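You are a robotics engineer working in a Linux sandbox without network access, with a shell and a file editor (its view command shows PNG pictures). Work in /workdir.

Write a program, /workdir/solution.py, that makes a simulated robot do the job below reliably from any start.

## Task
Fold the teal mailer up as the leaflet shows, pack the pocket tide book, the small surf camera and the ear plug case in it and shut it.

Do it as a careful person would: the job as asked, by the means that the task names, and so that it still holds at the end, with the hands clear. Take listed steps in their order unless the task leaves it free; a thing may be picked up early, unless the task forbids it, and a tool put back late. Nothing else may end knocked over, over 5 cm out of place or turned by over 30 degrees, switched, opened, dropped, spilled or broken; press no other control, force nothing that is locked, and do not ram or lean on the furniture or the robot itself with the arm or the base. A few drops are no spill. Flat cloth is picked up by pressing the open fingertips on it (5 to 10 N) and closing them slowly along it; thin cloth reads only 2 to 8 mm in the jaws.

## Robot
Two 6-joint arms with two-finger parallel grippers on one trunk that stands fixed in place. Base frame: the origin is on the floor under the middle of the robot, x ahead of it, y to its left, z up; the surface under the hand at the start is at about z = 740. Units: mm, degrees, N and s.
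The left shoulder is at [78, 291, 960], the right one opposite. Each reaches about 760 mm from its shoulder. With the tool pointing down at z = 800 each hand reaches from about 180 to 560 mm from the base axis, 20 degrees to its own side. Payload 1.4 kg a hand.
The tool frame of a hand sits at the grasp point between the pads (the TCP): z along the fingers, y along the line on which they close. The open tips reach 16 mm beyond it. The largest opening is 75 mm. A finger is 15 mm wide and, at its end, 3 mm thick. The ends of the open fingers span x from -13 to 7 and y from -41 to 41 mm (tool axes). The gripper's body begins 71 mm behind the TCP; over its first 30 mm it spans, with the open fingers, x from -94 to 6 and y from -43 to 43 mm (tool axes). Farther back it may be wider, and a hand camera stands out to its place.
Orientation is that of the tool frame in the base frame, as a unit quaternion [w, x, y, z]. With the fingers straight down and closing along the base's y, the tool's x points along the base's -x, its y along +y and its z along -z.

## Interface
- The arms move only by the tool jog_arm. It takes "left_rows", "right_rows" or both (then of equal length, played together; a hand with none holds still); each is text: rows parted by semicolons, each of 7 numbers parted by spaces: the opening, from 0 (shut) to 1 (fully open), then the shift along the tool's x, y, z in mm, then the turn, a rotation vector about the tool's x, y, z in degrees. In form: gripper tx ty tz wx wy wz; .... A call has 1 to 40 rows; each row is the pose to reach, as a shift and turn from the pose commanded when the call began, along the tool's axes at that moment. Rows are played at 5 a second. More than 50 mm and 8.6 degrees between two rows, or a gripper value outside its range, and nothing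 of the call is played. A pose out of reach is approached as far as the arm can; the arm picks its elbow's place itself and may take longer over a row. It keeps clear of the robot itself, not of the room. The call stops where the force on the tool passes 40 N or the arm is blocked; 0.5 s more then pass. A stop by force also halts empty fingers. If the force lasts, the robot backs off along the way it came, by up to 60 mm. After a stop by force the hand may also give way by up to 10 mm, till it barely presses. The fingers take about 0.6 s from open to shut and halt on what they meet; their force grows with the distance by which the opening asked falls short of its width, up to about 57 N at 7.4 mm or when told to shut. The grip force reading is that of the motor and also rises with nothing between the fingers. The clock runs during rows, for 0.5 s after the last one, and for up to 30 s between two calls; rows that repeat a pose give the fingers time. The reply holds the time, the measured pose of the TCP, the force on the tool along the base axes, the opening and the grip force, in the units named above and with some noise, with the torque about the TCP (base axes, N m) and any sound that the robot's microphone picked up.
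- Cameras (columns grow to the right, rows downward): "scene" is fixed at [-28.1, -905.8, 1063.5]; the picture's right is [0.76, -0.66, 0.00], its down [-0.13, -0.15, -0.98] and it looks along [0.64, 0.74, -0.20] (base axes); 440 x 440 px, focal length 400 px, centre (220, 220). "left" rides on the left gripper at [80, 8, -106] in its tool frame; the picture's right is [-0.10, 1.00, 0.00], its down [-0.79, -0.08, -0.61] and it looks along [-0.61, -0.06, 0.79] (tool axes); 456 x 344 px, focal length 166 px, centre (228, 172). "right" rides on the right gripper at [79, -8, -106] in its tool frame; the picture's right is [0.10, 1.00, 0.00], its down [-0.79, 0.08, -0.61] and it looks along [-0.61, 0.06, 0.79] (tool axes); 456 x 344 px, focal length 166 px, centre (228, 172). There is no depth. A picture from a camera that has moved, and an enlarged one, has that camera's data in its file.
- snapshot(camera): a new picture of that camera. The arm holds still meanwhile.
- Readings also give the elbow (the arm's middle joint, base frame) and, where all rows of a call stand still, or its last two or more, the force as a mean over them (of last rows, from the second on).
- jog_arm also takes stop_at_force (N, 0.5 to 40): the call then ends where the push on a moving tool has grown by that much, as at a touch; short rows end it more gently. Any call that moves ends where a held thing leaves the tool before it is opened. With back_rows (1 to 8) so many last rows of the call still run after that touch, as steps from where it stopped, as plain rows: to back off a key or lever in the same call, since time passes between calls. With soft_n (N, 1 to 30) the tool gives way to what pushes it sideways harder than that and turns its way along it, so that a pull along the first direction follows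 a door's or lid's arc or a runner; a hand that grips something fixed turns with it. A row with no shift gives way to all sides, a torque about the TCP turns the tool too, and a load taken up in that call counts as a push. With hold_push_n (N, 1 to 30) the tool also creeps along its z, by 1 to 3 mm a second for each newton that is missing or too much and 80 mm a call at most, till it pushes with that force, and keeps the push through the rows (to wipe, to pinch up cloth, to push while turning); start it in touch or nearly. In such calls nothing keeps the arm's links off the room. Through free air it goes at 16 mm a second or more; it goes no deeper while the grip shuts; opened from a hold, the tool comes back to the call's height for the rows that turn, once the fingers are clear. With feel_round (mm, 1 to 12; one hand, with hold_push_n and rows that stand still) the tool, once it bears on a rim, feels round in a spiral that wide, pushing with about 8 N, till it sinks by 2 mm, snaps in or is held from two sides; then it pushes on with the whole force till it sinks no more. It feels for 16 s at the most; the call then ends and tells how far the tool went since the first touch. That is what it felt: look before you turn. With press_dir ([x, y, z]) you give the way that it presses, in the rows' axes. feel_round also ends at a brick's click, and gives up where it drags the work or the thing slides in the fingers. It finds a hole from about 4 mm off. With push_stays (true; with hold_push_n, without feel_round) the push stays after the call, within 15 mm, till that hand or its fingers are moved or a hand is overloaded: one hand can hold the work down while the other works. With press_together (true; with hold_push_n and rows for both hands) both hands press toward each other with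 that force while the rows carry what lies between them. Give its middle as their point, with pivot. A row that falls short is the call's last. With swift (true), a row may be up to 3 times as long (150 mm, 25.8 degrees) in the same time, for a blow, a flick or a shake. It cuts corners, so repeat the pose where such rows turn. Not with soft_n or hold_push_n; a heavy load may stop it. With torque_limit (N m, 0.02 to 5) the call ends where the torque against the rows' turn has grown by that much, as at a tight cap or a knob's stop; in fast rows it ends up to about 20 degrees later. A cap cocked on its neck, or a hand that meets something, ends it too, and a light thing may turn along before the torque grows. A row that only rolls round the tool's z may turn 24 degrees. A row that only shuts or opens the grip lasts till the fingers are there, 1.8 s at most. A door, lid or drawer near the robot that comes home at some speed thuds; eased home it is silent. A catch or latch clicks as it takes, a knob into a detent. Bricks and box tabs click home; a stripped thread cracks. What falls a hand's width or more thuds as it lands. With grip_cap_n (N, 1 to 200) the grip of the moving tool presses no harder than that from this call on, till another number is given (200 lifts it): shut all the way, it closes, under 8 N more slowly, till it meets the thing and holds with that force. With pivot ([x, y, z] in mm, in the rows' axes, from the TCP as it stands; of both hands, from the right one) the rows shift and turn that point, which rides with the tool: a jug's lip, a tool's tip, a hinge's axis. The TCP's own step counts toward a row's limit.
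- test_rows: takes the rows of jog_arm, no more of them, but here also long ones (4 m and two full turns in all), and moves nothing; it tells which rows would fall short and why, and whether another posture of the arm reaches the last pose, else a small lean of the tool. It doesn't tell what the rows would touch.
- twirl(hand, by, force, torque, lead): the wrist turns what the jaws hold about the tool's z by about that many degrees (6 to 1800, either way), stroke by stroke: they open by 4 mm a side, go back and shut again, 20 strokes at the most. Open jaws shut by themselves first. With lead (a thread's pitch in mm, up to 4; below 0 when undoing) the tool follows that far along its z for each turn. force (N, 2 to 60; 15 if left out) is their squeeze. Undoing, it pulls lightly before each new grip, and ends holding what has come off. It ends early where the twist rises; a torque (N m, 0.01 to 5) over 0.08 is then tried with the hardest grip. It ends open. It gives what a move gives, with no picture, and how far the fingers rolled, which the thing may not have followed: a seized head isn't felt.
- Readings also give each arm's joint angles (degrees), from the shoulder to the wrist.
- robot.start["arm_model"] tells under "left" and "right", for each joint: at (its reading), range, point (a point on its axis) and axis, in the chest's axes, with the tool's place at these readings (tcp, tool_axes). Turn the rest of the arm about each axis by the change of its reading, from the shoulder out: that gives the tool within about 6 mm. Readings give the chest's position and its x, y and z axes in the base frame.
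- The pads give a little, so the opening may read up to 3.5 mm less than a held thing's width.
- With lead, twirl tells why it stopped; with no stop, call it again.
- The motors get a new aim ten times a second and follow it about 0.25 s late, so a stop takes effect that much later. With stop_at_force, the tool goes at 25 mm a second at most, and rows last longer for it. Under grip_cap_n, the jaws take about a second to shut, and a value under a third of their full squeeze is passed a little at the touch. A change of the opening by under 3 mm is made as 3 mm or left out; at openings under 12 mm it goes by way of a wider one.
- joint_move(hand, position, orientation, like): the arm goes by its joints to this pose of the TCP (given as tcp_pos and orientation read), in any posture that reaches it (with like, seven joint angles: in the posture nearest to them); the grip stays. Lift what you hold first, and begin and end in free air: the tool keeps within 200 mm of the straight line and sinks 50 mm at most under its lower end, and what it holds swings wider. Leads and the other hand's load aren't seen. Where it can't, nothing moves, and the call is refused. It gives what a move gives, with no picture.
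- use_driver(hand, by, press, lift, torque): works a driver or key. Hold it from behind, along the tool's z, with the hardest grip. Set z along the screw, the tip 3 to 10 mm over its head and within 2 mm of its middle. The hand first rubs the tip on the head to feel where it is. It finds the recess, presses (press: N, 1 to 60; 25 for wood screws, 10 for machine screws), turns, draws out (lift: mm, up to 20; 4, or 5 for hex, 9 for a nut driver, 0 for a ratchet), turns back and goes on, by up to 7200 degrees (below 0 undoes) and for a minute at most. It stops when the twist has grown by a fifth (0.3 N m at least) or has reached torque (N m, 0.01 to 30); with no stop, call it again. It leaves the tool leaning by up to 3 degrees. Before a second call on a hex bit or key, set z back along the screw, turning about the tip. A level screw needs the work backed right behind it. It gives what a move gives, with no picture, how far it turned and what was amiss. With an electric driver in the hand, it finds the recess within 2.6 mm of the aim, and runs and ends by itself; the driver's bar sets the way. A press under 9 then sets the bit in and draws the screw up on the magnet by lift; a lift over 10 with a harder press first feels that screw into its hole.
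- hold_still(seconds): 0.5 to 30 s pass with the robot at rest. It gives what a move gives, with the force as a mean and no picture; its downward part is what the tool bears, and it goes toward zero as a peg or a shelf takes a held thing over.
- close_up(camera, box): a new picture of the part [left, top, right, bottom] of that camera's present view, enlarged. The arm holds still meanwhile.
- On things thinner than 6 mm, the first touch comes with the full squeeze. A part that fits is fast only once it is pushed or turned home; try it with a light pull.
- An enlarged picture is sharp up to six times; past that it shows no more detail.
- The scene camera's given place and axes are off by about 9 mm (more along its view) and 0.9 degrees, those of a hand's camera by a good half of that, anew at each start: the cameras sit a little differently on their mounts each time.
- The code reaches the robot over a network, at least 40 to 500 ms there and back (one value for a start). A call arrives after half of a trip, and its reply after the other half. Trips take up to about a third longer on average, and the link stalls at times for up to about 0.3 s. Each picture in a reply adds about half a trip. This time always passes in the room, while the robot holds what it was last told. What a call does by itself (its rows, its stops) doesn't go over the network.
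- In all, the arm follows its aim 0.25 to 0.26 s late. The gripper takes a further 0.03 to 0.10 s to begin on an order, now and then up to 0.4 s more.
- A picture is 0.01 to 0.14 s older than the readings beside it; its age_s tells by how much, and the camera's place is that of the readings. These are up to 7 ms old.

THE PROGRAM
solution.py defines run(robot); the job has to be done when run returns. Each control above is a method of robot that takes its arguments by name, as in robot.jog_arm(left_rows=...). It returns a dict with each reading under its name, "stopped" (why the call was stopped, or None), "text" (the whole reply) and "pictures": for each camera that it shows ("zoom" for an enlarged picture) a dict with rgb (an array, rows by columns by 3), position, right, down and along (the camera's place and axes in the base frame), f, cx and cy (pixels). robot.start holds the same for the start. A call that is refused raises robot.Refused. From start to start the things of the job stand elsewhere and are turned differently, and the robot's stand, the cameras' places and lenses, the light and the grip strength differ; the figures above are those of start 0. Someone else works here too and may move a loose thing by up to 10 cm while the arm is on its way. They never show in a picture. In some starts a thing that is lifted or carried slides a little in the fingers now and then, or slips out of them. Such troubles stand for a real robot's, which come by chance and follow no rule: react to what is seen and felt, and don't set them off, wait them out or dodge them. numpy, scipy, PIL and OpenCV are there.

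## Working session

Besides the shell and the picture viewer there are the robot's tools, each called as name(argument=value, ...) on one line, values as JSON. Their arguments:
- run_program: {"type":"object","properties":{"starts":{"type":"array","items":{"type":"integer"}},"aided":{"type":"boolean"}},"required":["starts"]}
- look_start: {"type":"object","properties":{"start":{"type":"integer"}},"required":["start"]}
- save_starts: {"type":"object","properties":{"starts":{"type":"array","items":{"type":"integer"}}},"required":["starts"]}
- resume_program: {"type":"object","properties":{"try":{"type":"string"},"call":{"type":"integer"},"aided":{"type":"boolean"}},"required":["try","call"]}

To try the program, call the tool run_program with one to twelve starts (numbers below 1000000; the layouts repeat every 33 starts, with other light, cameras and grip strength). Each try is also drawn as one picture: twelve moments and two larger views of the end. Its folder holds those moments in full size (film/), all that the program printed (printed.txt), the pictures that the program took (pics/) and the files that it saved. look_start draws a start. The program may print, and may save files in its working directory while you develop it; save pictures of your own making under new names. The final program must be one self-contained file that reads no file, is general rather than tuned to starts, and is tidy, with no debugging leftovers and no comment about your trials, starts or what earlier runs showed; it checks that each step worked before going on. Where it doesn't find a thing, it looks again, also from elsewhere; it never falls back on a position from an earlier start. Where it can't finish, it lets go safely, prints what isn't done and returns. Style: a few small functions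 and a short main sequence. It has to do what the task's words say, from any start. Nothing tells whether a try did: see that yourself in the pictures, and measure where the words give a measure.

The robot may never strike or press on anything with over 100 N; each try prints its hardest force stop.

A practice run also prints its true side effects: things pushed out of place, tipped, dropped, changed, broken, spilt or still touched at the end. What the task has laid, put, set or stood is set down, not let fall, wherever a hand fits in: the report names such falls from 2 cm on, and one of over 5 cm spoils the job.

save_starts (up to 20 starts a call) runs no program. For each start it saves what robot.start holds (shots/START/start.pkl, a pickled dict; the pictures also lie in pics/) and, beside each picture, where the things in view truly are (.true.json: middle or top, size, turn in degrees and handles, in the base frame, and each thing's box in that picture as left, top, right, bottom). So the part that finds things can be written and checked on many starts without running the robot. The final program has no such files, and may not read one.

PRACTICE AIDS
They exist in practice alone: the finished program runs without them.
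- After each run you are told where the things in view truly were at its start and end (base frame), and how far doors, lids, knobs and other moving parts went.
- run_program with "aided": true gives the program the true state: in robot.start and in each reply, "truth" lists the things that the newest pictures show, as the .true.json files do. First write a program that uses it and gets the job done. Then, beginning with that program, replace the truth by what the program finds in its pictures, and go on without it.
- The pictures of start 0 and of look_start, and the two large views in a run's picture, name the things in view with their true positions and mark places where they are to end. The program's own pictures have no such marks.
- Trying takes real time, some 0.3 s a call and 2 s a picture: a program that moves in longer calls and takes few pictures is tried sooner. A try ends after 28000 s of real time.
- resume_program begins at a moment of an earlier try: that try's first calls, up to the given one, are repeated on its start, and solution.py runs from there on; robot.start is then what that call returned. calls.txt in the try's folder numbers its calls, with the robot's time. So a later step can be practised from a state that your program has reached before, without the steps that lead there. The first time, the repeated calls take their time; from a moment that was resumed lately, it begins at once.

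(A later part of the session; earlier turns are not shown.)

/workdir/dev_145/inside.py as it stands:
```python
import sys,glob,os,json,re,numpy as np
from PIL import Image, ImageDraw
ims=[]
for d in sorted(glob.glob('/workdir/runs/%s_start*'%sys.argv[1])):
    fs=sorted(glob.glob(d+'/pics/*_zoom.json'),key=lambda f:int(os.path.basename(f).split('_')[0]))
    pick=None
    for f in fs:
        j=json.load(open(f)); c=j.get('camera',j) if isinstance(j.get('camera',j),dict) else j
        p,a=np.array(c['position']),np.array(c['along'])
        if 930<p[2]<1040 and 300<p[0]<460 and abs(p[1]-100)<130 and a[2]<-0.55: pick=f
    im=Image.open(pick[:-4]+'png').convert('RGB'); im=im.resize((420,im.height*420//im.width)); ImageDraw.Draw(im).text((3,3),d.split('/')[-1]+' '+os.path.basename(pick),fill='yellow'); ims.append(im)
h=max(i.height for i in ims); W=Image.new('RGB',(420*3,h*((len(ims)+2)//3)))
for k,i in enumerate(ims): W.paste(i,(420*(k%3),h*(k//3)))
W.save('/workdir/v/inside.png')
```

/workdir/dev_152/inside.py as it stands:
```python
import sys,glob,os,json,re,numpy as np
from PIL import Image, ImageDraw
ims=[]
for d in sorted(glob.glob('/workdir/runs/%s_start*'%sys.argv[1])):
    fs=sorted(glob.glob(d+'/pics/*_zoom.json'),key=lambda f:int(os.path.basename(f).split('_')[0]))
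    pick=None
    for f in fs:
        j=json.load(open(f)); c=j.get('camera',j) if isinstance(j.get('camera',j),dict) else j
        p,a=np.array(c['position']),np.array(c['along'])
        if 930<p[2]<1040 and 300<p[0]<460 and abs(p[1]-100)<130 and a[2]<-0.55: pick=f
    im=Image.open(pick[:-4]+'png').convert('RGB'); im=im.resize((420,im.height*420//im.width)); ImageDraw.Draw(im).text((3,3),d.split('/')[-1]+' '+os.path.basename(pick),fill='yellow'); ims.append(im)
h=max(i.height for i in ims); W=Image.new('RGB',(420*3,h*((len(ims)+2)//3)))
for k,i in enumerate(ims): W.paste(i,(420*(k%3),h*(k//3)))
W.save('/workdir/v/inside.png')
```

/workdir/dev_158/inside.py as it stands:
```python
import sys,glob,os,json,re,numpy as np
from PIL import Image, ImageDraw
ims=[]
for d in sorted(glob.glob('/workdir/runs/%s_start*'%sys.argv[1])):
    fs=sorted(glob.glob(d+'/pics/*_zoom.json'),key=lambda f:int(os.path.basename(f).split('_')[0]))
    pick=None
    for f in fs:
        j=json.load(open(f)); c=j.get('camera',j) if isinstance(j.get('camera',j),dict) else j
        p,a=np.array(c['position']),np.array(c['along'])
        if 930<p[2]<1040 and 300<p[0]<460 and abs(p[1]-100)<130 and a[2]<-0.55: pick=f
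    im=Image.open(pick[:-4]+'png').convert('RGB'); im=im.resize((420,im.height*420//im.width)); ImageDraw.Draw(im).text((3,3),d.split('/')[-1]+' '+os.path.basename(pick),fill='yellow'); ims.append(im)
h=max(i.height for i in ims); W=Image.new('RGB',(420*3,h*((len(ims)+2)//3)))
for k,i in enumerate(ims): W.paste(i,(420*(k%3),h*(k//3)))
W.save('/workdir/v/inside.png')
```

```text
truly, parts that move: teal mailer right lid wing turns from 90 (shut) to 0 (open) degrees: 0 at the start, 0 to 146.7 on the way, 89 at the end; teal mailer right back ear turns from 90 (shut) to 0 (open) degrees: 0 at the start, -29.5 to 151.3 on the way, 89.5 at the end; teal mailer lid turns from 90 (shut) to 0 (open) degrees: -0 at the start, -5.7 to 91.4 on the way, 91.4 at the end; teal mailer tuck flap turns from 90 (shut) to 0 (open) degrees: -0 at the start, -2.3 to 133.3 on the way, 88.2 at the end; teal mailer right inner wall turns from 90 (shut) to 0 (open) degrees: 0 at the start, -0.1 to 114.4 on the way, 90.3 at the end; teal mailer back wall turns from 90 (shut) to 0 (open) degrees: -0 at the start, -0.1 to 147.5 on the way, 91.2 at the end; teal mailer right wall top turns from 90 (shut) to 0 (open) degrees: -0 at the start, -0 to 97.7 on the way, 89 at the end; teal mailer right outer wall turns from 90 (shut) to 0 (open) degrees: -0 at the start, -0 to 90.4 on the way, 89.6 at the end
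Step not achieved at attempt 1: packing the camera
Step not achieved at attempt 1: folding the lid's right wing
Step not achieved at attempt 2: folding the lid's right wing
The mailer is folded, packed and shut.

start 696: the program ran to its end; ended at 1684 s after 928 calls; force stops 0; side effects: none; picture: runs/158_start696/film.png
truly, at the start (base frame, mm): teal mailer middle [395.0, 125.0, 741.0], turned -108.0 degrees; pocket tide book middle [588.0, 416.0, 748.0], turned 66.0 degrees; teal mailer inside top [399.0, 124.0, 743.0], turned -108.0 degrees; small surf camera middle [556.0, -96.0, 752.0], turned 126.0 degrees; ear plug case middle [589.0, 275.0, 749.0], turned -17.0 degrees; teal mailer right inner wall middle [337.0, -57.0, 741.0], turned to 0.0 degrees (shut 90.0, open 0.0); teal mailer right wall top middle [347.0, -25.0, 741.0], turned to 0.0 degrees (shut 90.0, open 0.0); teal mailer right front ear middle [281.0, 45.0, 741.0], turned to -0.0 degrees (shut 90.0, open 0.0); teal mailer right outer wall middle [358.0, 9.0, 741.0], turned to -0.0 degrees (shut 90.0, open 0.0); teal mailer right back ear middle [441.0, -6.0, 741.0], turned to 0.0 degrees (shut 90.0, open 0.0); teal mailer left front ear middle [348.0, 257.0, 741.0], turned to -0.0 degrees (shut 90.0, open 0.0); teal mailer front wall middle [314.0, 151.0, 741.0], turned to 0.0 degrees (shut 90.0, open 0.0); teal mailer left outer wall middle [432.0, 242.0, 741.0], turned to -0.0 degrees (shut 90.0, open 0.0); teal mailer left wall top middle [442.0, 275.0, 741.0], turned to 0.0 degrees (shut 90.0, open 0.0); teal mailer left inner wall middle [453.0, 308.0, 741.0], turned to 0.0 degrees (shut 90.0, open 0.0); teal mailer back wall middle [477.0, 99.0, 741.0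], turned to -0.0 degrees (shut 90.0, open 0.0)
truly, at the end (base frame, mm): teal mailer middle [439.0, 103.0, 741.0], turned -93.0 degrees; teal mailer inside top [443.0, 103.0, 743.0], turned -93.0 degrees; small surf camera middle [417.0, 128.0, 755.0], turned -92.0 degrees; teal mailer left wall top middle [443.0, 191.0, 805.0], turned to 88.4 degrees (shut 90.0, open 0.0); teal mailer left front ear middle [413.0, 192.0, 772.0], turned to 89.5 degrees (shut 90.0, open 0.0); teal mailer left outer wall middle [443.0, 194.0, 773.0], turned to 89.6 degrees (shut 90.0, open 0.0); teal mailer left lid wing middle [444.0, 182.0, 779.0], turned to 90.7 degrees (shut 90.0, open 0.0); teal mailer left inner wall middle [443.0, 187.0, 774.0], turned to 90.9 degrees (shut 90.0, open 0.0); teal mailer left back ear middle [473.0, 189.0, 771.0], turned to 89.5 degrees (shut 90.0, open 0.0); teal mailer front wall middle [385.0, 106.0, 773.0], turned to 89.3 degrees (shut 90.0, open 0.0); teal mailer tuck flap middle [388.0, 105.0, 772.0], turned to 88.4 degrees (shut 90.0, open 0.0); teal mailer lid middle [439.0, 103.0, 802.0], turned to 91.2 degrees (shut 90.0, open 0.0); teal mailer back wall middle [492.0, 100.0, 773.0], turned to 91.1 degrees (shut 90.0, open 0.0); teal mailer right wall top middle [435.0, 15.0, 805.0], turned to 89.8 degrees (shut 90.0, open 0.0)
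truly, parts that move: teal mailer right inner wall turns from 90 (shut) to 0 (open) degrees: 0 at the start, -0.1 to 107.9 on the way, 89.6 at the end; teal mailer right wall top turns from 90 (shut) to 0 (open) degrees: 0 at the start, 0 to 98.9 on the way, 89.8 at the end; teal mailer right front ear turns from 90 (shut) to 0 (open) degrees: -0 at the start, -10.8 to 156.8 on the way, 89.5 at the end; teal mailer right outer wall turns from 90 (shut) to 0 (open) degrees: -0 at the start, -0 to 90.4 on the way, 89.6 at the end; teal mailer right back ear turns from 90 (shut) to 0 (open) degrees: 0 at the start, -35.3 to 151.6 on the way, 89.5 at the end; teal mailer left front ear turns from 90 (shut) to 0 (open) degrees: -0 at the start, -10.8 to 156.5 on the way, 89.5 at the end; teal mailer front wall turns from 90 (shut) to 0 (open) degrees: 0 at the start, 0 to 141.3 on the way, 89.3 at the end; teal mailer left outer wall turns from 90 (shut) to 0 (open) degrees: -0 at the start, -0 to 90.4 on the way, 89.6 at the end
Trouble: the camera was not between the jaws
Step not achieved at attempt 1: setting the camera aside
The mailer is folded, packed and shut.

start 697: the program ran to its end; ended at 1687 s after 849 calls; force stops 0; side effects: none; picture: runs/158_start697/film.png
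truly, at the start (base frame, mm): teal mailer middle [522.0, -15.0, 741.0], turned 123.0 degrees; pocket tide book middle [661.0, 318.0, 748.0], turned -180.0 degrees; teal mailer inside top [519.0, -18.0, 743.0], turned 123.0 degrees; small surf camera middle [537.0, -226.0, 752.0], turned -72.0 degrees; ear plug case middle [397.0, 285.0, 749.0], turned -96.0 degrees; teal mailer lid middle [381.0, -108.0, 741.0], turned to -0.0 degrees (shut 90.0, open 0.0); teal mailer tuck flap middle [314.0, -152.0, 741.0], turned to -0.0 degrees (shut 90.0, open 0.0); teal mailer right lid wing middle [324.0, -23.0, 741.0], turned to 0.0 degrees (shut 90.0, open 0.0); teal mailer right inner wall middle [417.0, 145.0, 741.0], turned to 0.0 degrees (shut 90.0, open 0.0); teal mailer back wall middle [451.0, -62.0, 741.0], turned to -0.0 degrees (shut 90.0, open 0.0); teal mailer right back ear middle [391.0, 31.0, 741.0], turned to 0.0 degrees (shut 90.0, open 0.0); teal mailer right wall top middle [436.0, 116.0, 741.0], turned to 0.0 degrees (shut 90.0, open 0.0); teal mailer left lid wing middle [437.0, -194.0, 741.0], turned to 0.0 degrees (shut 90.0, open 0.0); teal mailer right outer wall middle [455.0, 87.0, 741.0], turned to -0.0 degrees (shut 90.0, open 0.0); teal mailer left back ear middle [513.0, -154.0, 741.0], turned to 0.0 degrees (shut 90.0, open 0.0); teal mailer right front ear middle [531.0, 124.0, 741.0], turned to -0.0 degrees (shut 90.0, open 0.0)
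truly, at the end (base frame, mm): teal mailer middle [448.0, 97.0, 741.0], turned -94.0 degrees; teal mailer inside top [452.0, 96.0, 743.0], turned -94.0 degrees; small surf camera middle [429.0, 121.0, 755.0], turned 85.0 degrees; teal mailer left wall top middle [454.0, 184.0, 805.0], turned to 89.9 degrees (shut 90.0, open 0.0); teal mailer left front ear middle [424.0, 186.0, 772.0], turned to 89.5 degrees (shut 90.0, open 0.0); teal mailer left outer wall middle [454.0, 188.0, 773.0], turned to 89.6 degrees (shut 90.0, open 0.0); teal mailer left inner wall middle [454.0, 180.0, 774.0], turned to 89.5 degrees (shut 90.0, open 0.0); teal mailer left back ear middle [484.0, 182.0, 771.0], turned to 89.5 degrees (shut 90.0, open 0.0); teal mailer front wall middle [394.0, 100.0, 773.0], turned to 89.2 degrees (shut 90.0, open 0.0); teal mailer lid middle [448.0, 97.0, 802.0], turned to 91.4 degrees (shut 90.0, open 0.0); teal mailer back wall middle [501.0, 93.0, 773.0], turned to 91.2 degrees (shut 90.0, open 0.0); teal mailer right wall top middle [442.0, 9.0, 805.0], turned to 84.4 degrees (shut 90.0, open 0.0); teal mailer right front ear middle [412.0, 11.0, 772.0], turned to 89.5 degrees (shut 90.0, open 0.0); teal mailer right lid wing middle [444.0, 19.0, 779.0], turned to 93.8 degrees (shut 90.0, open 0.0)
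truly, parts that move: teal mailer lid turns from 90 (shut) to 0 (open) degrees: -0 at the start, -5.6 to 91.4 on the way, 91.4 at the end; teal mailer tuck flap turns from 90 (shut) to 0 (open) degrees: -0 at the start, -1.7 to 130.9 on the way, 88.2 at the end; teal mailer right lid wing turns from 90 (shut) to 0 (open) degrees: 0 at the start, 0 to 158.1 on the way, 93.8 at the end; teal mailer right inner wall turns from 90 (shut) to 0 (open) degrees: 0 at the start, 0 to 110.2 on the way, 95 at the end; teal mailer back wall turns from 90 (shut) to 0 (open) degrees: -0 at the start, -0.1 to 147.5 on the way, 91.2 at the end; teal mailer right back ear turns from 90 (shut) to 0 (open) degrees: 0 at the start, -29.6 to 152.7 on the way, 89.5 at the end; teal mailer right wall top turns from 90 (shut) to 0 (open) degrees: 0 at the start, -0.1 to 93.6 on the way, 84.4 at the end; teal mailer left lid wing turns from 90 (shut) to 0 (open) degrees: 0 at the start, 0 to 159.5 on the way, 93.5 at the end
The mailer is folded, packed and shut.

start 701: the program ran to its end; ended at 1921 s after 1058 calls; force stops 0; side effects: none; picture: runs/158_start701/film.png
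truly, at the start (base frame, mm): teal mailer middle [474.0, 177.0, 741.0], turned -142.0 degrees; pocket tide book middle [391.0, 387.0, 748.0], turned 94.0 degrees; teal mailer inside top [476.0, 174.0, 743.0], turned -142.0 degrees; small surf camera middle [417.0, -70.0, 752.0], turned 123.0 degrees; ear plug case middle [591.0, 426.0, 749.0], turned -5.0 degrees; teal mailer right inner wall middle [323.0, 59.0, 741.0], turned to -0.0 degrees (shut 90.0, open 0.0); teal mailer right wall top middle [350.0, 80.0, 741.0], turned to -0.0 degrees (shut 90.0, open 0.0); teal mailer right outer wall middle [377.0, 101.0, 741.0], turned to -0.0 degrees (shut 90.0, open 0.0); teal mailer right back ear middle [438.0, 42.0, 741.0], turned to 0.0 degrees (shut 90.0, open 0.0); teal mailer right front ear middle [334.0, 174.0, 741.0], turned to -0.0 degrees (shut 90.0, open 0.0); teal mailer right lid wing middle [498.0, -20.0, 741.0], turned to 0.0 degrees (shut 90.0, open 0.0); teal mailer front wall middle [421.0, 244.0, 741.0], turned to 0.0 degrees (shut 90.0, open 0.0); teal mailer back wall middle [527.0, 110.0, 741.0], turned to -0.0 degrees (shut 90.0, open 0.0); teal mailer left front ear middle [509.0, 312.0, 741.0], turned to -0.0 degrees (shut 90.0, open 0.0); teal mailer lid middle [579.0, 44.0, 741.0], turned to -0.0 degrees (shut 90.0, open 0.0); teal mailer left outer wall middle [570.0, 253.0, 741.0], turned to -0.0 degrees (shut 90.0, open 0.0)
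truly, at the end (base frame, mm): teal mailer middle [437.0, 91.0, 741.0], turned -94.0 degrees; teal mailer inside top [441.0, 90.0, 743.0], turned -94.0 degrees; small surf camera middle [420.0, 117.0, 755.0], turned 87.0 degrees; teal mailer left wall top middle [443.0, 178.0, 805.0], turned to 86.1 degrees (shut 90.0, open 0.0); teal mailer left front ear middle [412.0, 180.0, 772.0], turned to 89.5 degrees (shut 90.0, open 0.0); teal mailer left outer wall middle [443.0, 181.0, 773.0], turned to 89.6 degrees (shut 90.0, open 0.0); teal mailer left inner wall middle [442.0, 174.0, 774.0], turned to 93.2 degrees (shut 90.0, open 0.0); teal mailer left lid wing middle [443.0, 169.0, 779.0], turned to 92.0 degrees (shut 90.0, open 0.0); teal mailer left back ear middle [472.0, 176.0, 771.0], turned to 89.5 degrees (shut 90.0, open 0.0); teal mailer front wall middle [382.0, 94.0, 773.0], turned to 89.3 degrees (shut 90.0, open 0.0); teal mailer tuck flap middle [385.0, 94.0, 772.0], turned to 88.1 degrees (shut 90.0, open 0.0); teal mailer lid middle [437.0, 90.0, 802.0], turned to 91.5 degrees (shut 90.0, open 0.0); teal mailer back wall middle [490.0, 87.0, 773.0], turned to 91.1 degrees (shut 90.0, open 0.0); teal mailer right wall top middle [431.0, 3.0, 805.0], turned to 89.0 degrees (shut 90.0, open 0.0); teal mailer right front ear middle [401.0, 5.0, 772.0], turned to 89.5 degrees (shut 90.0, open 0.0); teal mailer right lid wing middle [433.0, 11.0, 779.0], turned to 89.1 degrees (shut 90.0, open 0.0)
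truly, parts that move: teal mailer right inner wall turns from 90 (shut) to 0 (open) degrees: -0 at the start, -0.1 to 112.8 on the way, 90.3 at the end; teal mailer right wall top turns from 90 (shut) to 0 (open) degrees: -0 at the start, -0.1 to 98.3 on the way, 89 at the end; teal mailer right outer wall turns from 90 (shut) to 0 (open) degrees: -0 at the start, -0 to 90.5 on the way, 89.6 at the end; teal mailer right back ear turns from 90 (shut) to 0 (open) degrees: 0 at the start, -31.6 to 152.4 on the way, 89.5 at the end; teal mailer right front ear turns from 90 (shut) to 0 (open) degrees: -0 at the start, -14.7 to 158.2 on the way, 89.5 at the end; teal mailer right lid wing turns from 90 (shut) to 0 (open) degrees: 0 at the start, 0 to 154 on the way, 89.1 at the end; teal mailer front wall turns from 90 (shut) to 0 (open) degrees: 0 at the start, 0 to 142.7 on the way, 89.3 at the end; teal mailer back wall turns from 90 (shut) to 0 (open) degrees: -0 at the start, -0.1 to 147.9 on the way, 91.1 at the end
Step not achieved at attempt 1: raising the front wall
Step not achieved at attempt 1: folding the left ears
Step not achieved at attempt 2: folding the left ears
Step not achieved at attempt 3: folding the left ears
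The mailer is folded, packed and shut.

start 703: the program ran to its end; ended at 1643 s after 903 calls; force stops 0; side effects: none; picture: runs/158_start703/film.png
truly, at the start (base frame, mm): teal mailer middle [455.0, 133.0, 741.0], turned -82.0 degrees; pocket tide book middle [445.0, 435.0, 748.0], turned 107.0 degrees; teal mailer inside top [459.0, 133.0, 743.0], turned -82.0 degrees; small surf camera middle [388.0, -269.0, 752.0], turned -25.0 degrees; ear plug case middle [537.0, 351.0, 749.0], turned -85.0 degrees; teal mailer right front ear middle [387.0, 11.0, 741.0], turned to -0.0 degrees (shut 90.0, open 0.0); teal mailer front wall middle [370.0, 121.0, 741.0], turned to 0.0 degrees (shut 90.0, open 0.0); teal mailer right outer wall middle [472.0, 11.0, 741.0], turned to -0.0 degrees (shut 90.0, open 0.0); teal mailer right wall top middle [476.0, -23.0, 741.0], turned to 0.0 degrees (shut 90.0, open 0.0); teal mailer right inner wall middle [481.0, -57.0, 741.0], turned to 0.0 degrees (shut 90.0, open 0.0); teal mailer left front ear middle [356.0, 231.0, 741.0], turned to -0.0 degrees (shut 90.0, open 0.0); teal mailer right back ear middle [553.0, 34.0, 741.0], turned to 0.0 degrees (shut 90.0, open 0.0); teal mailer back wall middle [539.0, 144.0, 741.0], turned to -0.0 degrees (shut 90.0, open 0.0); teal mailer left outer wall middle [438.0, 254.0, 741.0], turned to -0.0 degrees (shut 90.0, open 0.0); teal mailer left wall top middle [433.0, 288.0, 741.0], turned to 0.0 degrees (shut 90.0, open 0.0); teal mailer left inner wall middle [428.0, 322.0, 741.0], turned to 0.0 degrees (shut 90.0, open 0.0)
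truly, at the end (base frame, mm): teal mailer middle [448.0, 118.0, 741.0], turned -89.0 degrees; pocket tide book middle [455.0, 74.0, 751.0], turned 2.0 degrees; teal mailer inside top [452.0, 118.0, 743.0], turned -89.0 degrees; ear plug case middle [469.0, 143.0, 752.0], turned -64.0 degrees; teal mailer left wall top middle [447.0, 205.0, 805.0], turned to 88.6 degrees (shut 90.0, open 0.0); teal mailer left outer wall middle [447.0, 209.0, 773.0], turned to 89.6 degrees (shut 90.0, open 0.0); teal mailer left inner wall middle [447.0, 202.0, 774.0], turned to 90.7 degrees (shut 90.0, open 0.0); teal mailer left lid wing middle [449.0, 194.0, 779.0], turned to 99.0 degrees (shut 90.0, open 0.0); teal mailer front wall middle [394.0, 117.0, 773.0], turned to 89.2 degrees (shut 90.0, open 0.0); teal mailer tuck flap middle [397.0, 117.0, 772.0], turned to 88.3 degrees (shut 90.0, open 0.0); teal mailer lid middle [449.0, 118.0, 802.0], turned to 91.3 degrees (shut 90.0, open 0.0); teal mailer back wall middle [502.0, 118.0, 773.0], turned to 91.2 degrees (shut 90.0, open 0.0); teal mailer right wall top middle [449.0, 30.0, 805.0], turned to 85.8 degrees (shut 90.0, open 0.0); teal mailer right lid wing middle [450.0, 39.0, 779.0], turned to 92.3 degrees (shut 90.0, open 0.0)
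truly, parts that move: teal mailer right front ear turns from 90 (shut) to 0 (open) degrees: -0 at the start, -10.4 to 152.5 on the way, 89.5 at the end; teal mailer front wall turns from 90 (shut) to 0 (open) degrees: 0 at the start, 0 to 141.5 on the way, 89.2 at the end; teal mailer right outer wall turns from 90 (shut) to 0 (open) degrees: -0 at the start, -0 to 90.4 on the way, 89.6 at the end; teal mailer right wall top turns from 90 (shut) to 0 (open) degrees: 0 at the start, 0 to 98.8 on the way, 85.8 at the end; teal mailer right inner wall turns from 90 (shut) to 0 (open) degrees: 0 at the start, 0 to 112.5 on the way, 93.5 at the end; teal mailer left front ear turns from 90 (shut) to 0 (open) degrees: -0 at the start, -10.4 to 154.8 on the way, 89.5 at the end; teal mailer right back ear turns from 90 (shut) to 0 (open) degrees: 0 at the start, -32.5 to 150.1 on the way, 89.5 at the end; teal mailer back wall turns from 90 (shut) to 0 (open) degrees: -0 at the start, -0 to 148.1 on the way, 91.2 at the end
Trouble: the case was not between the jaws
Step not achieved at attempt 1: packing the case
The mailer is folded, packed and shut.

start 705: the program ran to its end; ended at 1885 s after 887 calls; force stops 0; side effects: none; picture: runs/158_start705/film.png
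truly, at the start (base frame, mm): teal mailer middle [288.0, -13.0, 741.0], turned -73.0 degrees; pocket tide book middle [371.0, 309.0, 748.0], turned 151.0 degrees; teal mailer inside top [291.0, -11.0, 743.0], turned -73.0 degrees; small surf camera middle [359.0, -267.0, 752.0], turned 152.0 degrees; ear plug case middle [289.0, 400.0, 749.0], turned 84.0 degrees; teal mailer front wall middle [206.0, -38.0, 741.0], turned to 0.0 degrees (shut 90.0, open 0.0); teal mailer right outer wall middle [324.0, -130.0, 741.0], turned to -0.0 degrees (shut 90.0, open 0.0); teal mailer back wall middle [369.0, 13.0, 741.0], turned to -0.0 degrees (shut 90.0, open 0.0); teal mailer right front ear middle [240.0, -144.0, 741.0], turned to -0.0 degrees (shut 90.0, open 0.0); teal mailer right wall top middle [334.0, -163.0, 741.0], turned to 0.0 degrees (shut 90.0, open 0.0); teal mailer right back ear middle [401.0, -94.0, 741.0], turned to 0.0 degrees (shut 90.0, open 0.0); teal mailer left outer wall middle [251.0, 104.0, 741.0], turned to -0.0 degrees (shut 90.0, open 0.0); teal mailer left front ear middle [174.0, 69.0, 741.0], turned to -0.0 degrees (shut 90.0, open 0.0); teal mailer left back ear middle [335.0, 119.0, 741.0], turned to 0.0 degrees (shut 90.0, open 0.0); teal mailer right inner wall middle [344.0, -196.0, 741.0], turned to 0.0 degrees (shut 90.0, open 0.0); teal mailer left wall top middle [241.0, 138.0, 741.0], turned to 0.0 degrees (shut 90.0, open 0.0)
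truly, at the end (base frame, mm): teal mailer middle [452.0, 100.0, 741.0], turned -91.0 degrees; teal mailer inside top [456.0, 100.0, 743.0], turned -91.0 degrees; small surf camera middle [430.0, 126.0, 755.0], turned -92.0 degrees; teal mailer left wall top middle [453.0, 188.0, 804.0], turned to 90.5 degrees (shut 90.0, open 0.0); teal mailer left front ear middle [422.0, 188.0, 772.0], turned to 89.5 degrees (shut 90.0, open 0.0); teal mailer left outer wall middle [453.0, 191.0, 773.0], turned to 89.6 degrees (shut 90.0, open 0.0); teal mailer left inner wall middle [453.0, 184.0, 773.0], turned to 88.9 degrees (shut 90.0, open 0.0); teal mailer left back ear middle [483.0, 187.0, 771.0], turned to 89.5 degrees (shut 90.0, open 0.0); teal mailer front wall middle [397.0, 101.0, 773.0], turned to 89.3 degrees (shut 90.0, open 0.0); teal mailer tuck flap middle [400.0, 101.0, 772.0], turned to 88.4 degrees (shut 90.0, open 0.0); leaflet middle [609.0, -424.0, 873.0], turned -87.0 degrees; teal mailer lid middle [452.0, 100.0, 802.0], turned to 91.2 degrees (shut 90.0, open 0.0); teal mailer back wall middle [505.0, 99.0, 773.0], turned to 91.1 degrees (shut 90.0, open 0.0); teal mailer right wall top middle [451.0, 12.0, 805.0], turned to 84.9 degrees (shut 90.0, open 0.0); teal mailer right front ear middle [420.0, 13.0, 772.0], turned to 89.6 degrees (shut 90.0, open 0.0); teal mailer right lid wing middle [452.0, 20.0, 779.0], turned to 89.2 degrees (shut 90.0, open 0.0)
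truly, parts that move: teal mailer front wall turns from 90 (shut) to 0 (open) degrees: 0 at the start, 0 to 142 on the way, 89.3 at the end; teal mailer right outer wall turns from 90 (shut) to 0 (open) degrees: -0 at the start, -0 to 90.5 on the way, 89.6 at the end; teal mailer back wall turns from 90 (shut) to 0 (open) degrees: -0 at the start, -0.1 to 154.2 on the way, 91.1 at the end; teal mailer right front ear turns from 90 (shut) to 0 (open) degrees: -0 at the start, -11.6 to 155.7 on the way, 89.6 at the end; teal mailer right wall top turns from 90 (shut) to 0 (open) degrees: 0 at the start, 0 to 98.9 on the way, 84.9 at the end; teal mailer right back ear turns from 90 (shut) to 0 (open) degrees: 0 at the start, -56.1 to 159.2 on the way, 89.7 at the end; teal mailer left outer wall turns from 90 (shut) to 0 (open) degrees: -0 at the start, -0 to 90.4 on the way, 89.6 at the end; teal mailer left front ear turns from 90 (shut) to 0 (open) degrees: -0 at the start, -11.6 to 155.4 on the way, 89.5 at the end
The mailer is folded, packed and shut.

start 707: the program ran to its end; ended at 1672 s after 899 calls; force stops 0; side effects: none; picture: runs/158_start707/film.png
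truly, at the start (base frame, mm): teal mailer middle [392.0, 20.0, 741.0], turned -118.0 degrees; pocket tide book middle [580.0, 266.0, 748.0], turned -95.0 degrees; teal mailer inside top [395.0, 19.0, 743.0], turned -118.0 degrees; small surf camera middle [382.0, -236.0, 752.0], turned 124.0 degrees; ear plug case middle [463.0, 360.0, 749.0], turned -7.0 degrees; teal mailer right outer wall middle [335.0, -88.0, 741.0], turned to -0.0 degrees (shut 90.0, open 0.0); teal mailer right wall top middle [319.0, -119.0, 741.0], turned to 0.0 degrees (shut 90.0, open 0.0); teal mailer right inner wall middle [303.0, -149.0, 741.0], turned to 0.0 degrees (shut 90.0, open 0.0); teal mailer right front ear middle [266.0, -39.0, 741.0], turned to -0.0 degrees (shut 90.0, open 0.0); teal mailer left front ear middle [369.0, 158.0, 741.0], turned to -0.0 degrees (shut 90.0, open 0.0); teal mailer right back ear middle [415.0, -117.0, 741.0], turned to 0.0 degrees (shut 90.0, open 0.0); teal mailer left inner wall middle [481.0, 190.0, 741.0], turned to 0.0 degrees (shut 90.0, open 0.0); teal mailer left wall top middle [465.0, 160.0, 741.0], turned to 0.0 degrees (shut 90.0, open 0.0); teal mailer front wall middle [316.0, 60.0, 741.0], turned to 0.0 degrees (shut 90.0, open 0.0); teal mailer left outer wall middle [449.0, 129.0, 741.0], turned to -0.0 degrees (shut 90.0, open 0.0); teal mailer back wall middle [468.0, -19.0, 741.0], turned to -0.0 degrees (shut 90.0, open 0.0)
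truly, at the end (base frame, mm): teal mailer middle [451.0, 110.0, 741.0], turned -88.0 degrees; teal mailer inside top [455.0, 110.0, 743.0], turned -88.0 degrees; small surf camera middle [431.0, 135.0, 755.0], turned 91.0 degrees; teal mailer left wall top middle [448.0, 197.0, 805.0], turned to 90.1 degrees (shut 90.0, open 0.0); teal mailer left front ear middle [418.0, 196.0, 772.0], turned to 89.5 degrees (shut 90.0, open 0.0); teal mailer left outer wall middle [448.0, 201.0, 773.0], turned to 89.6 degrees (shut 90.0, open 0.0); teal mailer left inner wall middle [448.0, 193.0, 774.0], turned to 89.3 degrees (shut 90.0, open 0.0); teal mailer left lid wing middle [450.0, 187.0, 779.0], turned to 95.7 degrees (shut 90.0, open 0.0); teal mailer left back ear middle [478.0, 198.0, 771.0], turned to 89.5 degrees (shut 90.0, open 0.0); teal mailer front wall middle [397.0, 108.0, 773.0], turned to 89.3 degrees (shut 90.0, open 0.0); teal mailer tuck flap middle [400.0, 108.0, 772.0], turned to 88.2 degrees (shut 90.0, open 0.0); teal mailer lid middle [452.0, 110.0, 802.0], turned to 91.3 degrees (shut 90.0, open 0.0); teal mailer back wall middle [505.0, 112.0, 773.0], turned to 91.1 degrees (shut 90.0, open 0.0)
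truly, parts that move: teal mailer right outer wall turns from 90 (shut) to 0 (open) degrees: -0 at the start, -0 to 90.4 on the way, 89.6 at the end; teal mailer right wall top turns from 90 (shut) to 0 (open) degrees: 0 at the start, 0 to 98.4 on the way, 85.1 at the end; teal mailer right inner wall turns from 90 (shut) to 0 (open) degrees: 0 at the start, 0 to 110.9 on the way, 94.2 at the end; teal mailer right front ear turns from 90 (shut) to 0 (open) degrees: -0 at the start, -12.2 to 151.4 on the way, 89.5 at the end; teal mailer left front ear turns from 90 (shut) to 0 (open) degrees: -0 at the start, -12.2 to 154.7 on the way, 89.5 at the end; teal mailer right back ear turns from 90 (shut) to 0 (open) degrees: 0 at the start, -42.2 to 155.8 on the way, 89.5 at the end; teal mailer left inner wall turns from 90 (shut) to 0 (open) degrees: 0 at the start, 0 to 105.2 on the way, 89.3 at the end; teal mailer left wall top turns from 90 (shut) to 0 (open) degrees: 0 at the start, -0.1 to 98.7 on the way, 90.1 at the end
Trouble: stopped in row 7 (right hand): the held thing left the tool; the commanded pose is now the measured one
Step not achieved at attempt 1: setting the camera aside
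The mailer is folded, packed and shut.

start 709: the program ran to its end; ended at 1673 s after 877 calls; force stops 0; side effects: none; picture: runs/158_start709/film.png
truly, at the start (base frame, mm): teal mailer middle [479.0, 114.0, 741.0], turned -151.0 degrees; pocket tide book middle [622.0, 322.0, 748.0], turned 131.0 degrees; teal mailer inside top [481.0, 111.0, 743.0], turned -151.0 degrees; small surf camera middle [451.0, -395.0, 752.0], turned -149.0 degrees; ear plug case middle [510.0, 353.0, 749.0], turned -17.0 degrees; teal mailer right inner wall middle [311.0, 22.0, 741.0], turned to -0.0 degrees (shut 90.0, open 0.0); teal mailer right wall top middle [341.0, 39.0, 741.0], turned to -0.0 degrees (shut 90.0, open 0.0); teal mailer right back ear middle [422.0, -13.0, 741.0], turned to 0.0 degrees (shut 90.0, open 0.0); teal mailer right lid wing middle [470.0, -84.0, 741.0], turned to 0.0 degrees (shut 90.0, open 0.0); teal mailer right outer wall middle [372.0, 56.0, 741.0], turned to -0.0 degrees (shut 90.0, open 0.0); teal mailer right front ear middle [341.0, 135.0, 741.0], turned to -0.0 degrees (shut 90.0, open 0.0); teal mailer back wall middle [520.0, 39.0, 741.0], turned to -0.0 degrees (shut 90.0, open 0.0); teal mailer lid middle [560.0, -35.0, 741.0], turned to -0.0 degrees (shut 90.0, open 0.0); teal mailer tuck flap middle [599.0, -105.0, 741.0], turned to -0.0 degrees (shut 90.0, open 0.0); teal mailer front wall middle [438.0, 189.0, 741.0], turned to 0.0 degrees (shut 90.0, open 0.0); teal mailer left lid wing middle [650.0, 15.0, 741.0], turned to 0.0 degrees (shut 90.0, open 0.0)
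truly, at the end (base frame, mm): teal mailer middle [446.0, 87.0, 741.0], turned -91.0 degrees; teal mailer inside top [450.0, 86.0, 743.0], turned -91.0 degrees; small surf camera middle [422.0, 112.0, 755.0], turned -92.0 degrees; teal mailer left wall top middle [448.0, 174.0, 804.0], turned to 91.3 degrees (shut 90.0, open 0.0); teal mailer left front ear middle [418.0, 175.0, 772.0], turned to 89.5 degrees (shut 90.0, open 0.0); teal mailer left outer wall middle [448.0, 178.0, 773.0], turned to 89.6 degrees (shut 90.0, open 0.0); teal mailer left inner wall middle [448.0, 170.0, 773.0], turned to 88.1 degrees (shut 90.0, open 0.0); teal mailer left lid wing middle [449.0, 165.0, 779.0], turned to 92.9 degrees (shut 90.0, open 0.0); teal mailer left back ear middle [478.0, 173.0, 771.0], turned to 89.5 degrees (shut 90.0, open 0.0); teal mailer front wall middle [392.0, 88.0, 773.0], turned to 89.3 degrees (shut 90.0, open 0.0); teal mailer tuck flap middle [395.0, 88.0, 772.0], turned to 88.2 degrees (shut 90.0, open 0.0); teal mailer lid middle [446.0, 87.0, 802.0], turned to 91.4 degrees (shut 90.0, open 0.0); teal mailer back wall middle [499.0, 85.0, 773.0], turned to 91.1 degrees (shut 90.0, open 0.0); teal mailer right wall top middle [444.0, -1.0, 805.0], turned to 87.6 degrees (shut 90.0, open 0.0); teal mailer right front ear middle [414.0, 0.0, 772.0], turned to 89.5 degrees (shut 90.0, open 0.0); teal mailer right lid wing middle [445.0, 7.0, 779.0], turned to 89.1 degrees (shut 90.0, open 0.0)
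truly, parts that move: teal mailer right inner wall turns from 90 (shut) to 0 (open) degrees: -0 at the start, -0.1 to 114.4 on the way, 91.8 at the end; teal mailer right wall top turns from 90 (shut) to 0 (open) degrees: -0 at the start, -0 to 94.3 on the way, 87.6 at the end; teal mailer right back ear turns from 90 (shut) to 0 (open) degrees: 0 at the start, -27.9 to 150.5 on the way, 89.5 at the end; teal mailer right lid wing turns from 90 (shut) to 0 (open) degrees: 0 at the start, 0 to 152.6 on the way, 89.1 at the end; teal mailer right outer wall turns from 90 (shut) to 0 (open) degrees: -0 at the start, -0 to 90.4 on the way, 89.6 at the end; teal mailer right front ear turns from 90 (shut) to 0 (open) degrees: -0 at the start, -5.5 to 157.7 on the way, 89.5 at the end; teal mailer back wall turns from 90 (shut) to 0 (open) degrees: -0 at the start, -0.1 to 147 on the way, 91.1 at the end; teal mailer lid turns from 90 (shut) to 0 (open) degrees: -0 at the start, -5.1 to 91.4 on the way, 91.4 at the end
Step not achieved at attempt 1: folding the lid's right wing
The mailer is folded, packed and shut.

start 710: the program ran to its end; ended at 1526 s after 808 calls; force stops 0; side effects: none; picture: runs/158_start710/film.png
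truly, at the start (base frame, mm): teal mailer middle [481.0, 127.0, 741.0], turned 56.0 degrees; pocket tide book middle [412.0, 414.0, 748.0], turned 90.0 degrees; teal mailer inside top [477.0, 130.0, 743.0], turned 56.0 degrees; small surf camera middle [314.0, -170.0, 752.0], turned -21.0 degrees; ear plug case middle [472.0, 564.0, 749.0], turned 165.0 degrees; teal mailer left back ear middle [349.0, 82.0, 741.0], turned to 0.0 degrees (shut 90.0, open 0.0); teal mailer left inner wall middle [374.0, -32.0, 741.0], turned to 0.0 degrees (shut 90.0, open 0.0); teal mailer left wall top middle [393.0, -3.0, 741.0], turned to 0.0 degrees (shut 90.0, open 0.0); teal mailer left lid wing middle [282.0, 136.0, 741.0], turned to 0.0 degrees (shut 90.0, open 0.0); teal mailer right lid wing middle [396.0, 307.0, 741.0], turned to 0.0 degrees (shut 90.0, open 0.0); teal mailer left outer wall middle [413.0, 26.0, 741.0], turned to -0.0 degrees (shut 90.0, open 0.0); teal mailer tuck flap middle [273.0, 266.0, 741.0], turned to -0.0 degrees (shut 90.0, open 0.0); teal mailer lid middle [340.0, 222.0, 741.0], turned to -0.0 degrees (shut 90.0, open 0.0); teal mailer right back ear middle [472.0, 267.0, 741.0], turned to 0.0 degrees (shut 90.0, open 0.0); teal mailer back wall middle [409.0, 175.0, 741.0], turned to -0.0 degrees (shut 90.0, open 0.0); teal mailer left front ear middle [489.0, -12.0, 741.0], turned to -0.0 degrees (shut 90.0, open 0.0)
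truly, at the end (base frame, mm): teal mailer middle [449.0, 121.0, 741.0], turned -90.0 degrees; teal mailer inside top [453.0, 121.0, 743.0], turned -90.0 degrees; small surf camera middle [424.0, 147.0, 755.0], turned -89.0 degrees; teal mailer left wall top middle [449.0, 208.0, 805.0], turned to 87.4 degrees (shut 90.0, open 0.0); teal mailer left front ear middle [419.0, 208.0, 772.0], turned to 89.5 degrees (shut 90.0, open 0.0); teal mailer left outer wall middle [449.0, 212.0, 773.0], turned to 89.6 degrees (shut 90.0, open 0.0); teal mailer left inner wall middle [449.0, 205.0, 774.0], turned to 92.0 degrees (shut 90.0, open 0.0); teal mailer left back ear middle [479.0, 208.0, 771.0], turned to 89.5 degrees (shut 90.0, open 0.0); teal mailer front wall middle [395.0, 121.0, 773.0], turned to 89.2 degrees (shut 90.0, open 0.0); teal mailer tuck flap middle [398.0, 121.0, 772.0], turned to 88.2 degrees (shut 90.0, open 0.0); teal mailer lid middle [450.0, 121.0, 802.0], turned to 91.4 degrees (shut 90.0, open 0.0); teal mailer back wall middle [503.0, 121.0, 773.0], turned to 91.2 degrees (shut 90.0, open 0.0); teal mailer right wall top middle [449.0, 33.0, 805.0], turned to 86.5 degrees (shut 90.0, open 0.0); leaflet middle [697.0, -345.0, 873.0], turned -87.0 degrees; teal mailer right front ear middle [419.0, 33.0, 772.0], turned to 89.5 degrees (shut 90.0, open 0.0); teal mailer right lid wing middle [451.0, 42.0, 779.0], turned to 91.3 degrees (shut 90.0, open 0.0)
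truly, parts that move: teal mailer left back ear turns from 90 (shut) to 0 (open) degrees: 0 at the start, -43.6 to 159.3 on the way, 89.5 at the end; teal mailer left inner wall turns from 90 (shut) to 0 (open) degrees: 0 at the start, 0 to 110.8 on the way, 92 at the end; teal mailer left wall top turns from 90 (shut) to 0 (open) degrees: 0 at the start, -0.1 to 98.8 on the way, 87.4 at the end; teal mailer left lid wing turns from 90 (shut) to 0 (open) degrees: 0 at the start, 0 to 159.1 on the way, 93.8 at the end; teal mailer right lid wing turns from 90 (shut) to 0 (open) degrees: 0 at the start, -0.6 to 156 on the way, 91.3 at the end; teal mailer left outer wall turns from 90 (shut) to 0 (open) degrees: -0 at the start, -0 to 90.4 on the way, 89.6 at the end; teal mailer tuck flap turns from 90 (shut) to 0 (open) degrees: -0 at the start, -1.5 to 130.6 on the way, 88.2 at the end; teal mailer lid turns from 90 (shut) to 0 (open) degrees: -0 at the start, -7.3 to 91.4 on the way, 91.4 at the end
The mailer is folded, packed and shut.

start 712: the program ran to its end; ended at 1726 s after 901 calls; force stops 0; side effects: none; picture: runs/158_start712/film.png
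truly, at the start (base frame, mm): teal mailer middle [509.0, -10.0, 741.0], turned 52.0 degrees; pocket tide book middle [493.0, 333.0, 748.0], turned 130.0 degrees; teal mailer inside top [506.0, -7.0, 743.0], turned 52.0 degrees; small surf camera middle [524.0, -267.0, 752.0], turned -146.0 degrees; ear plug case middle [368.0, 343.0, 749.0], turned -94.0 degrees; teal mailer left back ear middle [374.0, -45.0, 741.0], turned to 0.0 degrees (shut 90.0, open 0.0); teal mailer left inner wall middle [390.0, -160.0, 741.0], turned to 0.0 degrees (shut 90.0, open 0.0); teal mailer left wall top middle [411.0, -133.0, 741.0], turned to 0.0 degrees (shut 90.0, open 0.0); teal mailer left outer wall middle [433.0, -106.0, 741.0], turned to -0.0 degrees (shut 90.0, open 0.0); teal mailer left lid wing middle [312.0, 15.0, 741.0], turned to 0.0 degrees (shut 90.0, open 0.0); teal mailer back wall middle [442.0, 44.0, 741.0], turned to -0.0 degrees (shut 90.0, open 0.0); teal mailer tuck flap middle [313.0, 145.0, 741.0], turned to -0.0 degrees (shut 90.0, open 0.0); teal mailer left front ear middle [506.0, -149.0, 741.0], turned to -0.0 degrees (shut 90.0, open 0.0); teal mailer lid middle [376.0, 96.0, 741.0], turned to -0.0 degrees (shut 90.0, open 0.0); teal mailer right lid wing middle [440.0, 176.0, 741.0], turned to 0.0 degrees (shut 90.0, open 0.0); teal mailer front wall middle [576.0, -62.0, 741.0], turned to 0.0 degrees (shut 90.0, open 0.0)
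truly, at the end (base frame, mm): teal mailer middle [443.0, 104.0, 741.0], turned -91.0 degrees; teal mailer inside top [447.0, 103.0, 743.0], turned -91.0 degrees; small surf camera middle [423.0, 132.0, 755.0], turned -91.0 degrees; teal mailer left wall top middle [444.0, 191.0, 805.0], turned to 89.3 degrees (shut 90.0, open 0.0); teal mailer left front ear middle [414.0, 192.0, 772.0], turned to 89.5 degrees (shut 90.0, open 0.0); teal mailer left outer wall middle [444.0, 195.0, 773.0], turned to 89.6 degrees (shut 90.0, open 0.0); teal mailer left inner wall middle [444.0, 187.0, 774.0], turned to 90.1 degrees (shut 90.0, open 0.0); teal mailer left back ear middle [474.0, 191.0, 771.0], turned to 89.5 degrees (shut 90.0, open 0.0); teal mailer front wall middle [388.0, 105.0, 773.0], turned to 89.3 degrees (shut 90.0, open 0.0); teal mailer tuck flap middle [391.0, 105.0, 772.0], turned to 88.2 degrees (shut 90.0, open 0.0); teal mailer lid middle [443.0, 104.0, 802.0], turned to 91.4 degrees (shut 90.0, open 0.0); teal mailer back wall middle [496.0, 102.0, 773.0], turned to 91.1 degrees (shut 90.0, open 0.0); teal mailer right wall top middle [441.0, 16.0, 805.0], turned to 79.7 degrees (shut 90.0, open 0.0)
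truly, parts that move: teal mailer left back ear turns from 90 (shut) to 0 (open) degrees: 0 at the start, -35.9 to 151.7 on the way, 89.5 at the end; teal mailer left inner wall turns from 90 (shut) to 0 (open) degrees: 0 at the start, -0.1 to 106.5 on the way, 90.1 at the end; teal mailer left wall top turns from 90 (shut) to 0 (open) degrees: 0 at the start, 0 to 98.3 on the way, 89.3 at the end; teal mailer left outer wall turns from 90 (shut) to 0 (open) degrees: -0 at the start, -0 to 90.4 on the way, 89.6 at the end; teal mailer left lid wing turns from 90 (shut) to 0 (open) degrees: 0 at the start, -0.2 to 157.6 on the way, 92.1 at the end; teal mailer back wall turns from 90 (shut) to 0 (open) degrees: -0 at the start, -0 to 148.9 on the way, 91.1 at the end; teal mailer tuck flap turns from 90 (shut) to 0 (open) degrees: -0 at the start, -1.4 to 129 on the way, 88.2 at the end; teal mailer left front ear turns from 90 (shut) to 0 (open) degrees: -0 at the start, -1.8 to 156.9 on the way, 89.5 at the end
Step not achieved at attempt 1: folding the left ears
Step not achieved at attempt 2: folding the left ears
The mailer is folded, packed and shut.
```

```bash
cd /workdir; cmp solution.py final_158.py && echo same; python3 dev/inside.py 158; OMP_NUM_THREADS=1 python3 dev/leaf.py 158
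```

```text
same
[ 575.78877707 -178.21127973  742.        ] [ 516.15544446 -594.52628127  742.        ] [ 722.26745699 -199.19301666 1003.54746689] 420.56428148561184 300.50509877774914 60.50044237828067 [np.float64(619.2114507285286), np.float64(-396.859648962985), np.float64(-98.15164871625569)]
158_start693 L 0 start [ 832. -430.  -98.] (0.95) corner [ 789. -211.]  moved   0.0 mm  -0.0 deg (0.95)
158_start696 L 3 start [ 853. -255.  -82.] (0.92) corner [752. -56.]  moved   0.0 mm  -0.0 deg (0.92)
158_start697 L 4 start [ 783. -379.  -92.] (0.88) corner [ 717. -166.]  moved   0.4 mm  -0.0 deg (0.87)
158_start701 L 8 start [ 846. -412. -103.] (0.77) corner [ 822. -190.]  moved   8.7 mm  -2.7 deg (0.77)
158_start703 L10 start [ 706. -285. -101.] (0.89) corner [675. -65.]  moved   0.2 mm  -0.0 deg (0.89)
158_start705 L12 start [ 570. -397.  -84.] (0.98) corner [ 476. -195.]  moved  10.9 mm  -1.1 deg (0.99)
158_start707 L14 start [ 766. -297.  -88.] (0.87) corner [685. -89.]  moved   0.0 mm   0.0 deg (0.87)
158_start709 L16 start [ 807. -383.  -89.] (0.98) corner [ 731. -174.]  moved   0.1 mm   0.1 deg (0.98)
158_start710 L17 start [ 678. -327.  -86.] (0.99) corner [ 591. -122.]  moved   0.2 mm   0.0 deg (0.99)
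158_start712 L19 start [ 799. -286.  -89.] (0.91) corner [720. -77.]  moved   0.0 mm   0.0 deg (0.92)
158_start731 L 5 start [ 610. -223. -102.] (0.64) corner [580.  -2.]  moved   8.5 mm  -1.9 deg (0.91)
158_start732 L 6 start [ 574. -300.  -76.] (0.94) corner [ 452. -113.]  moved  29.3 mm  -2.3 deg (0.94)
```

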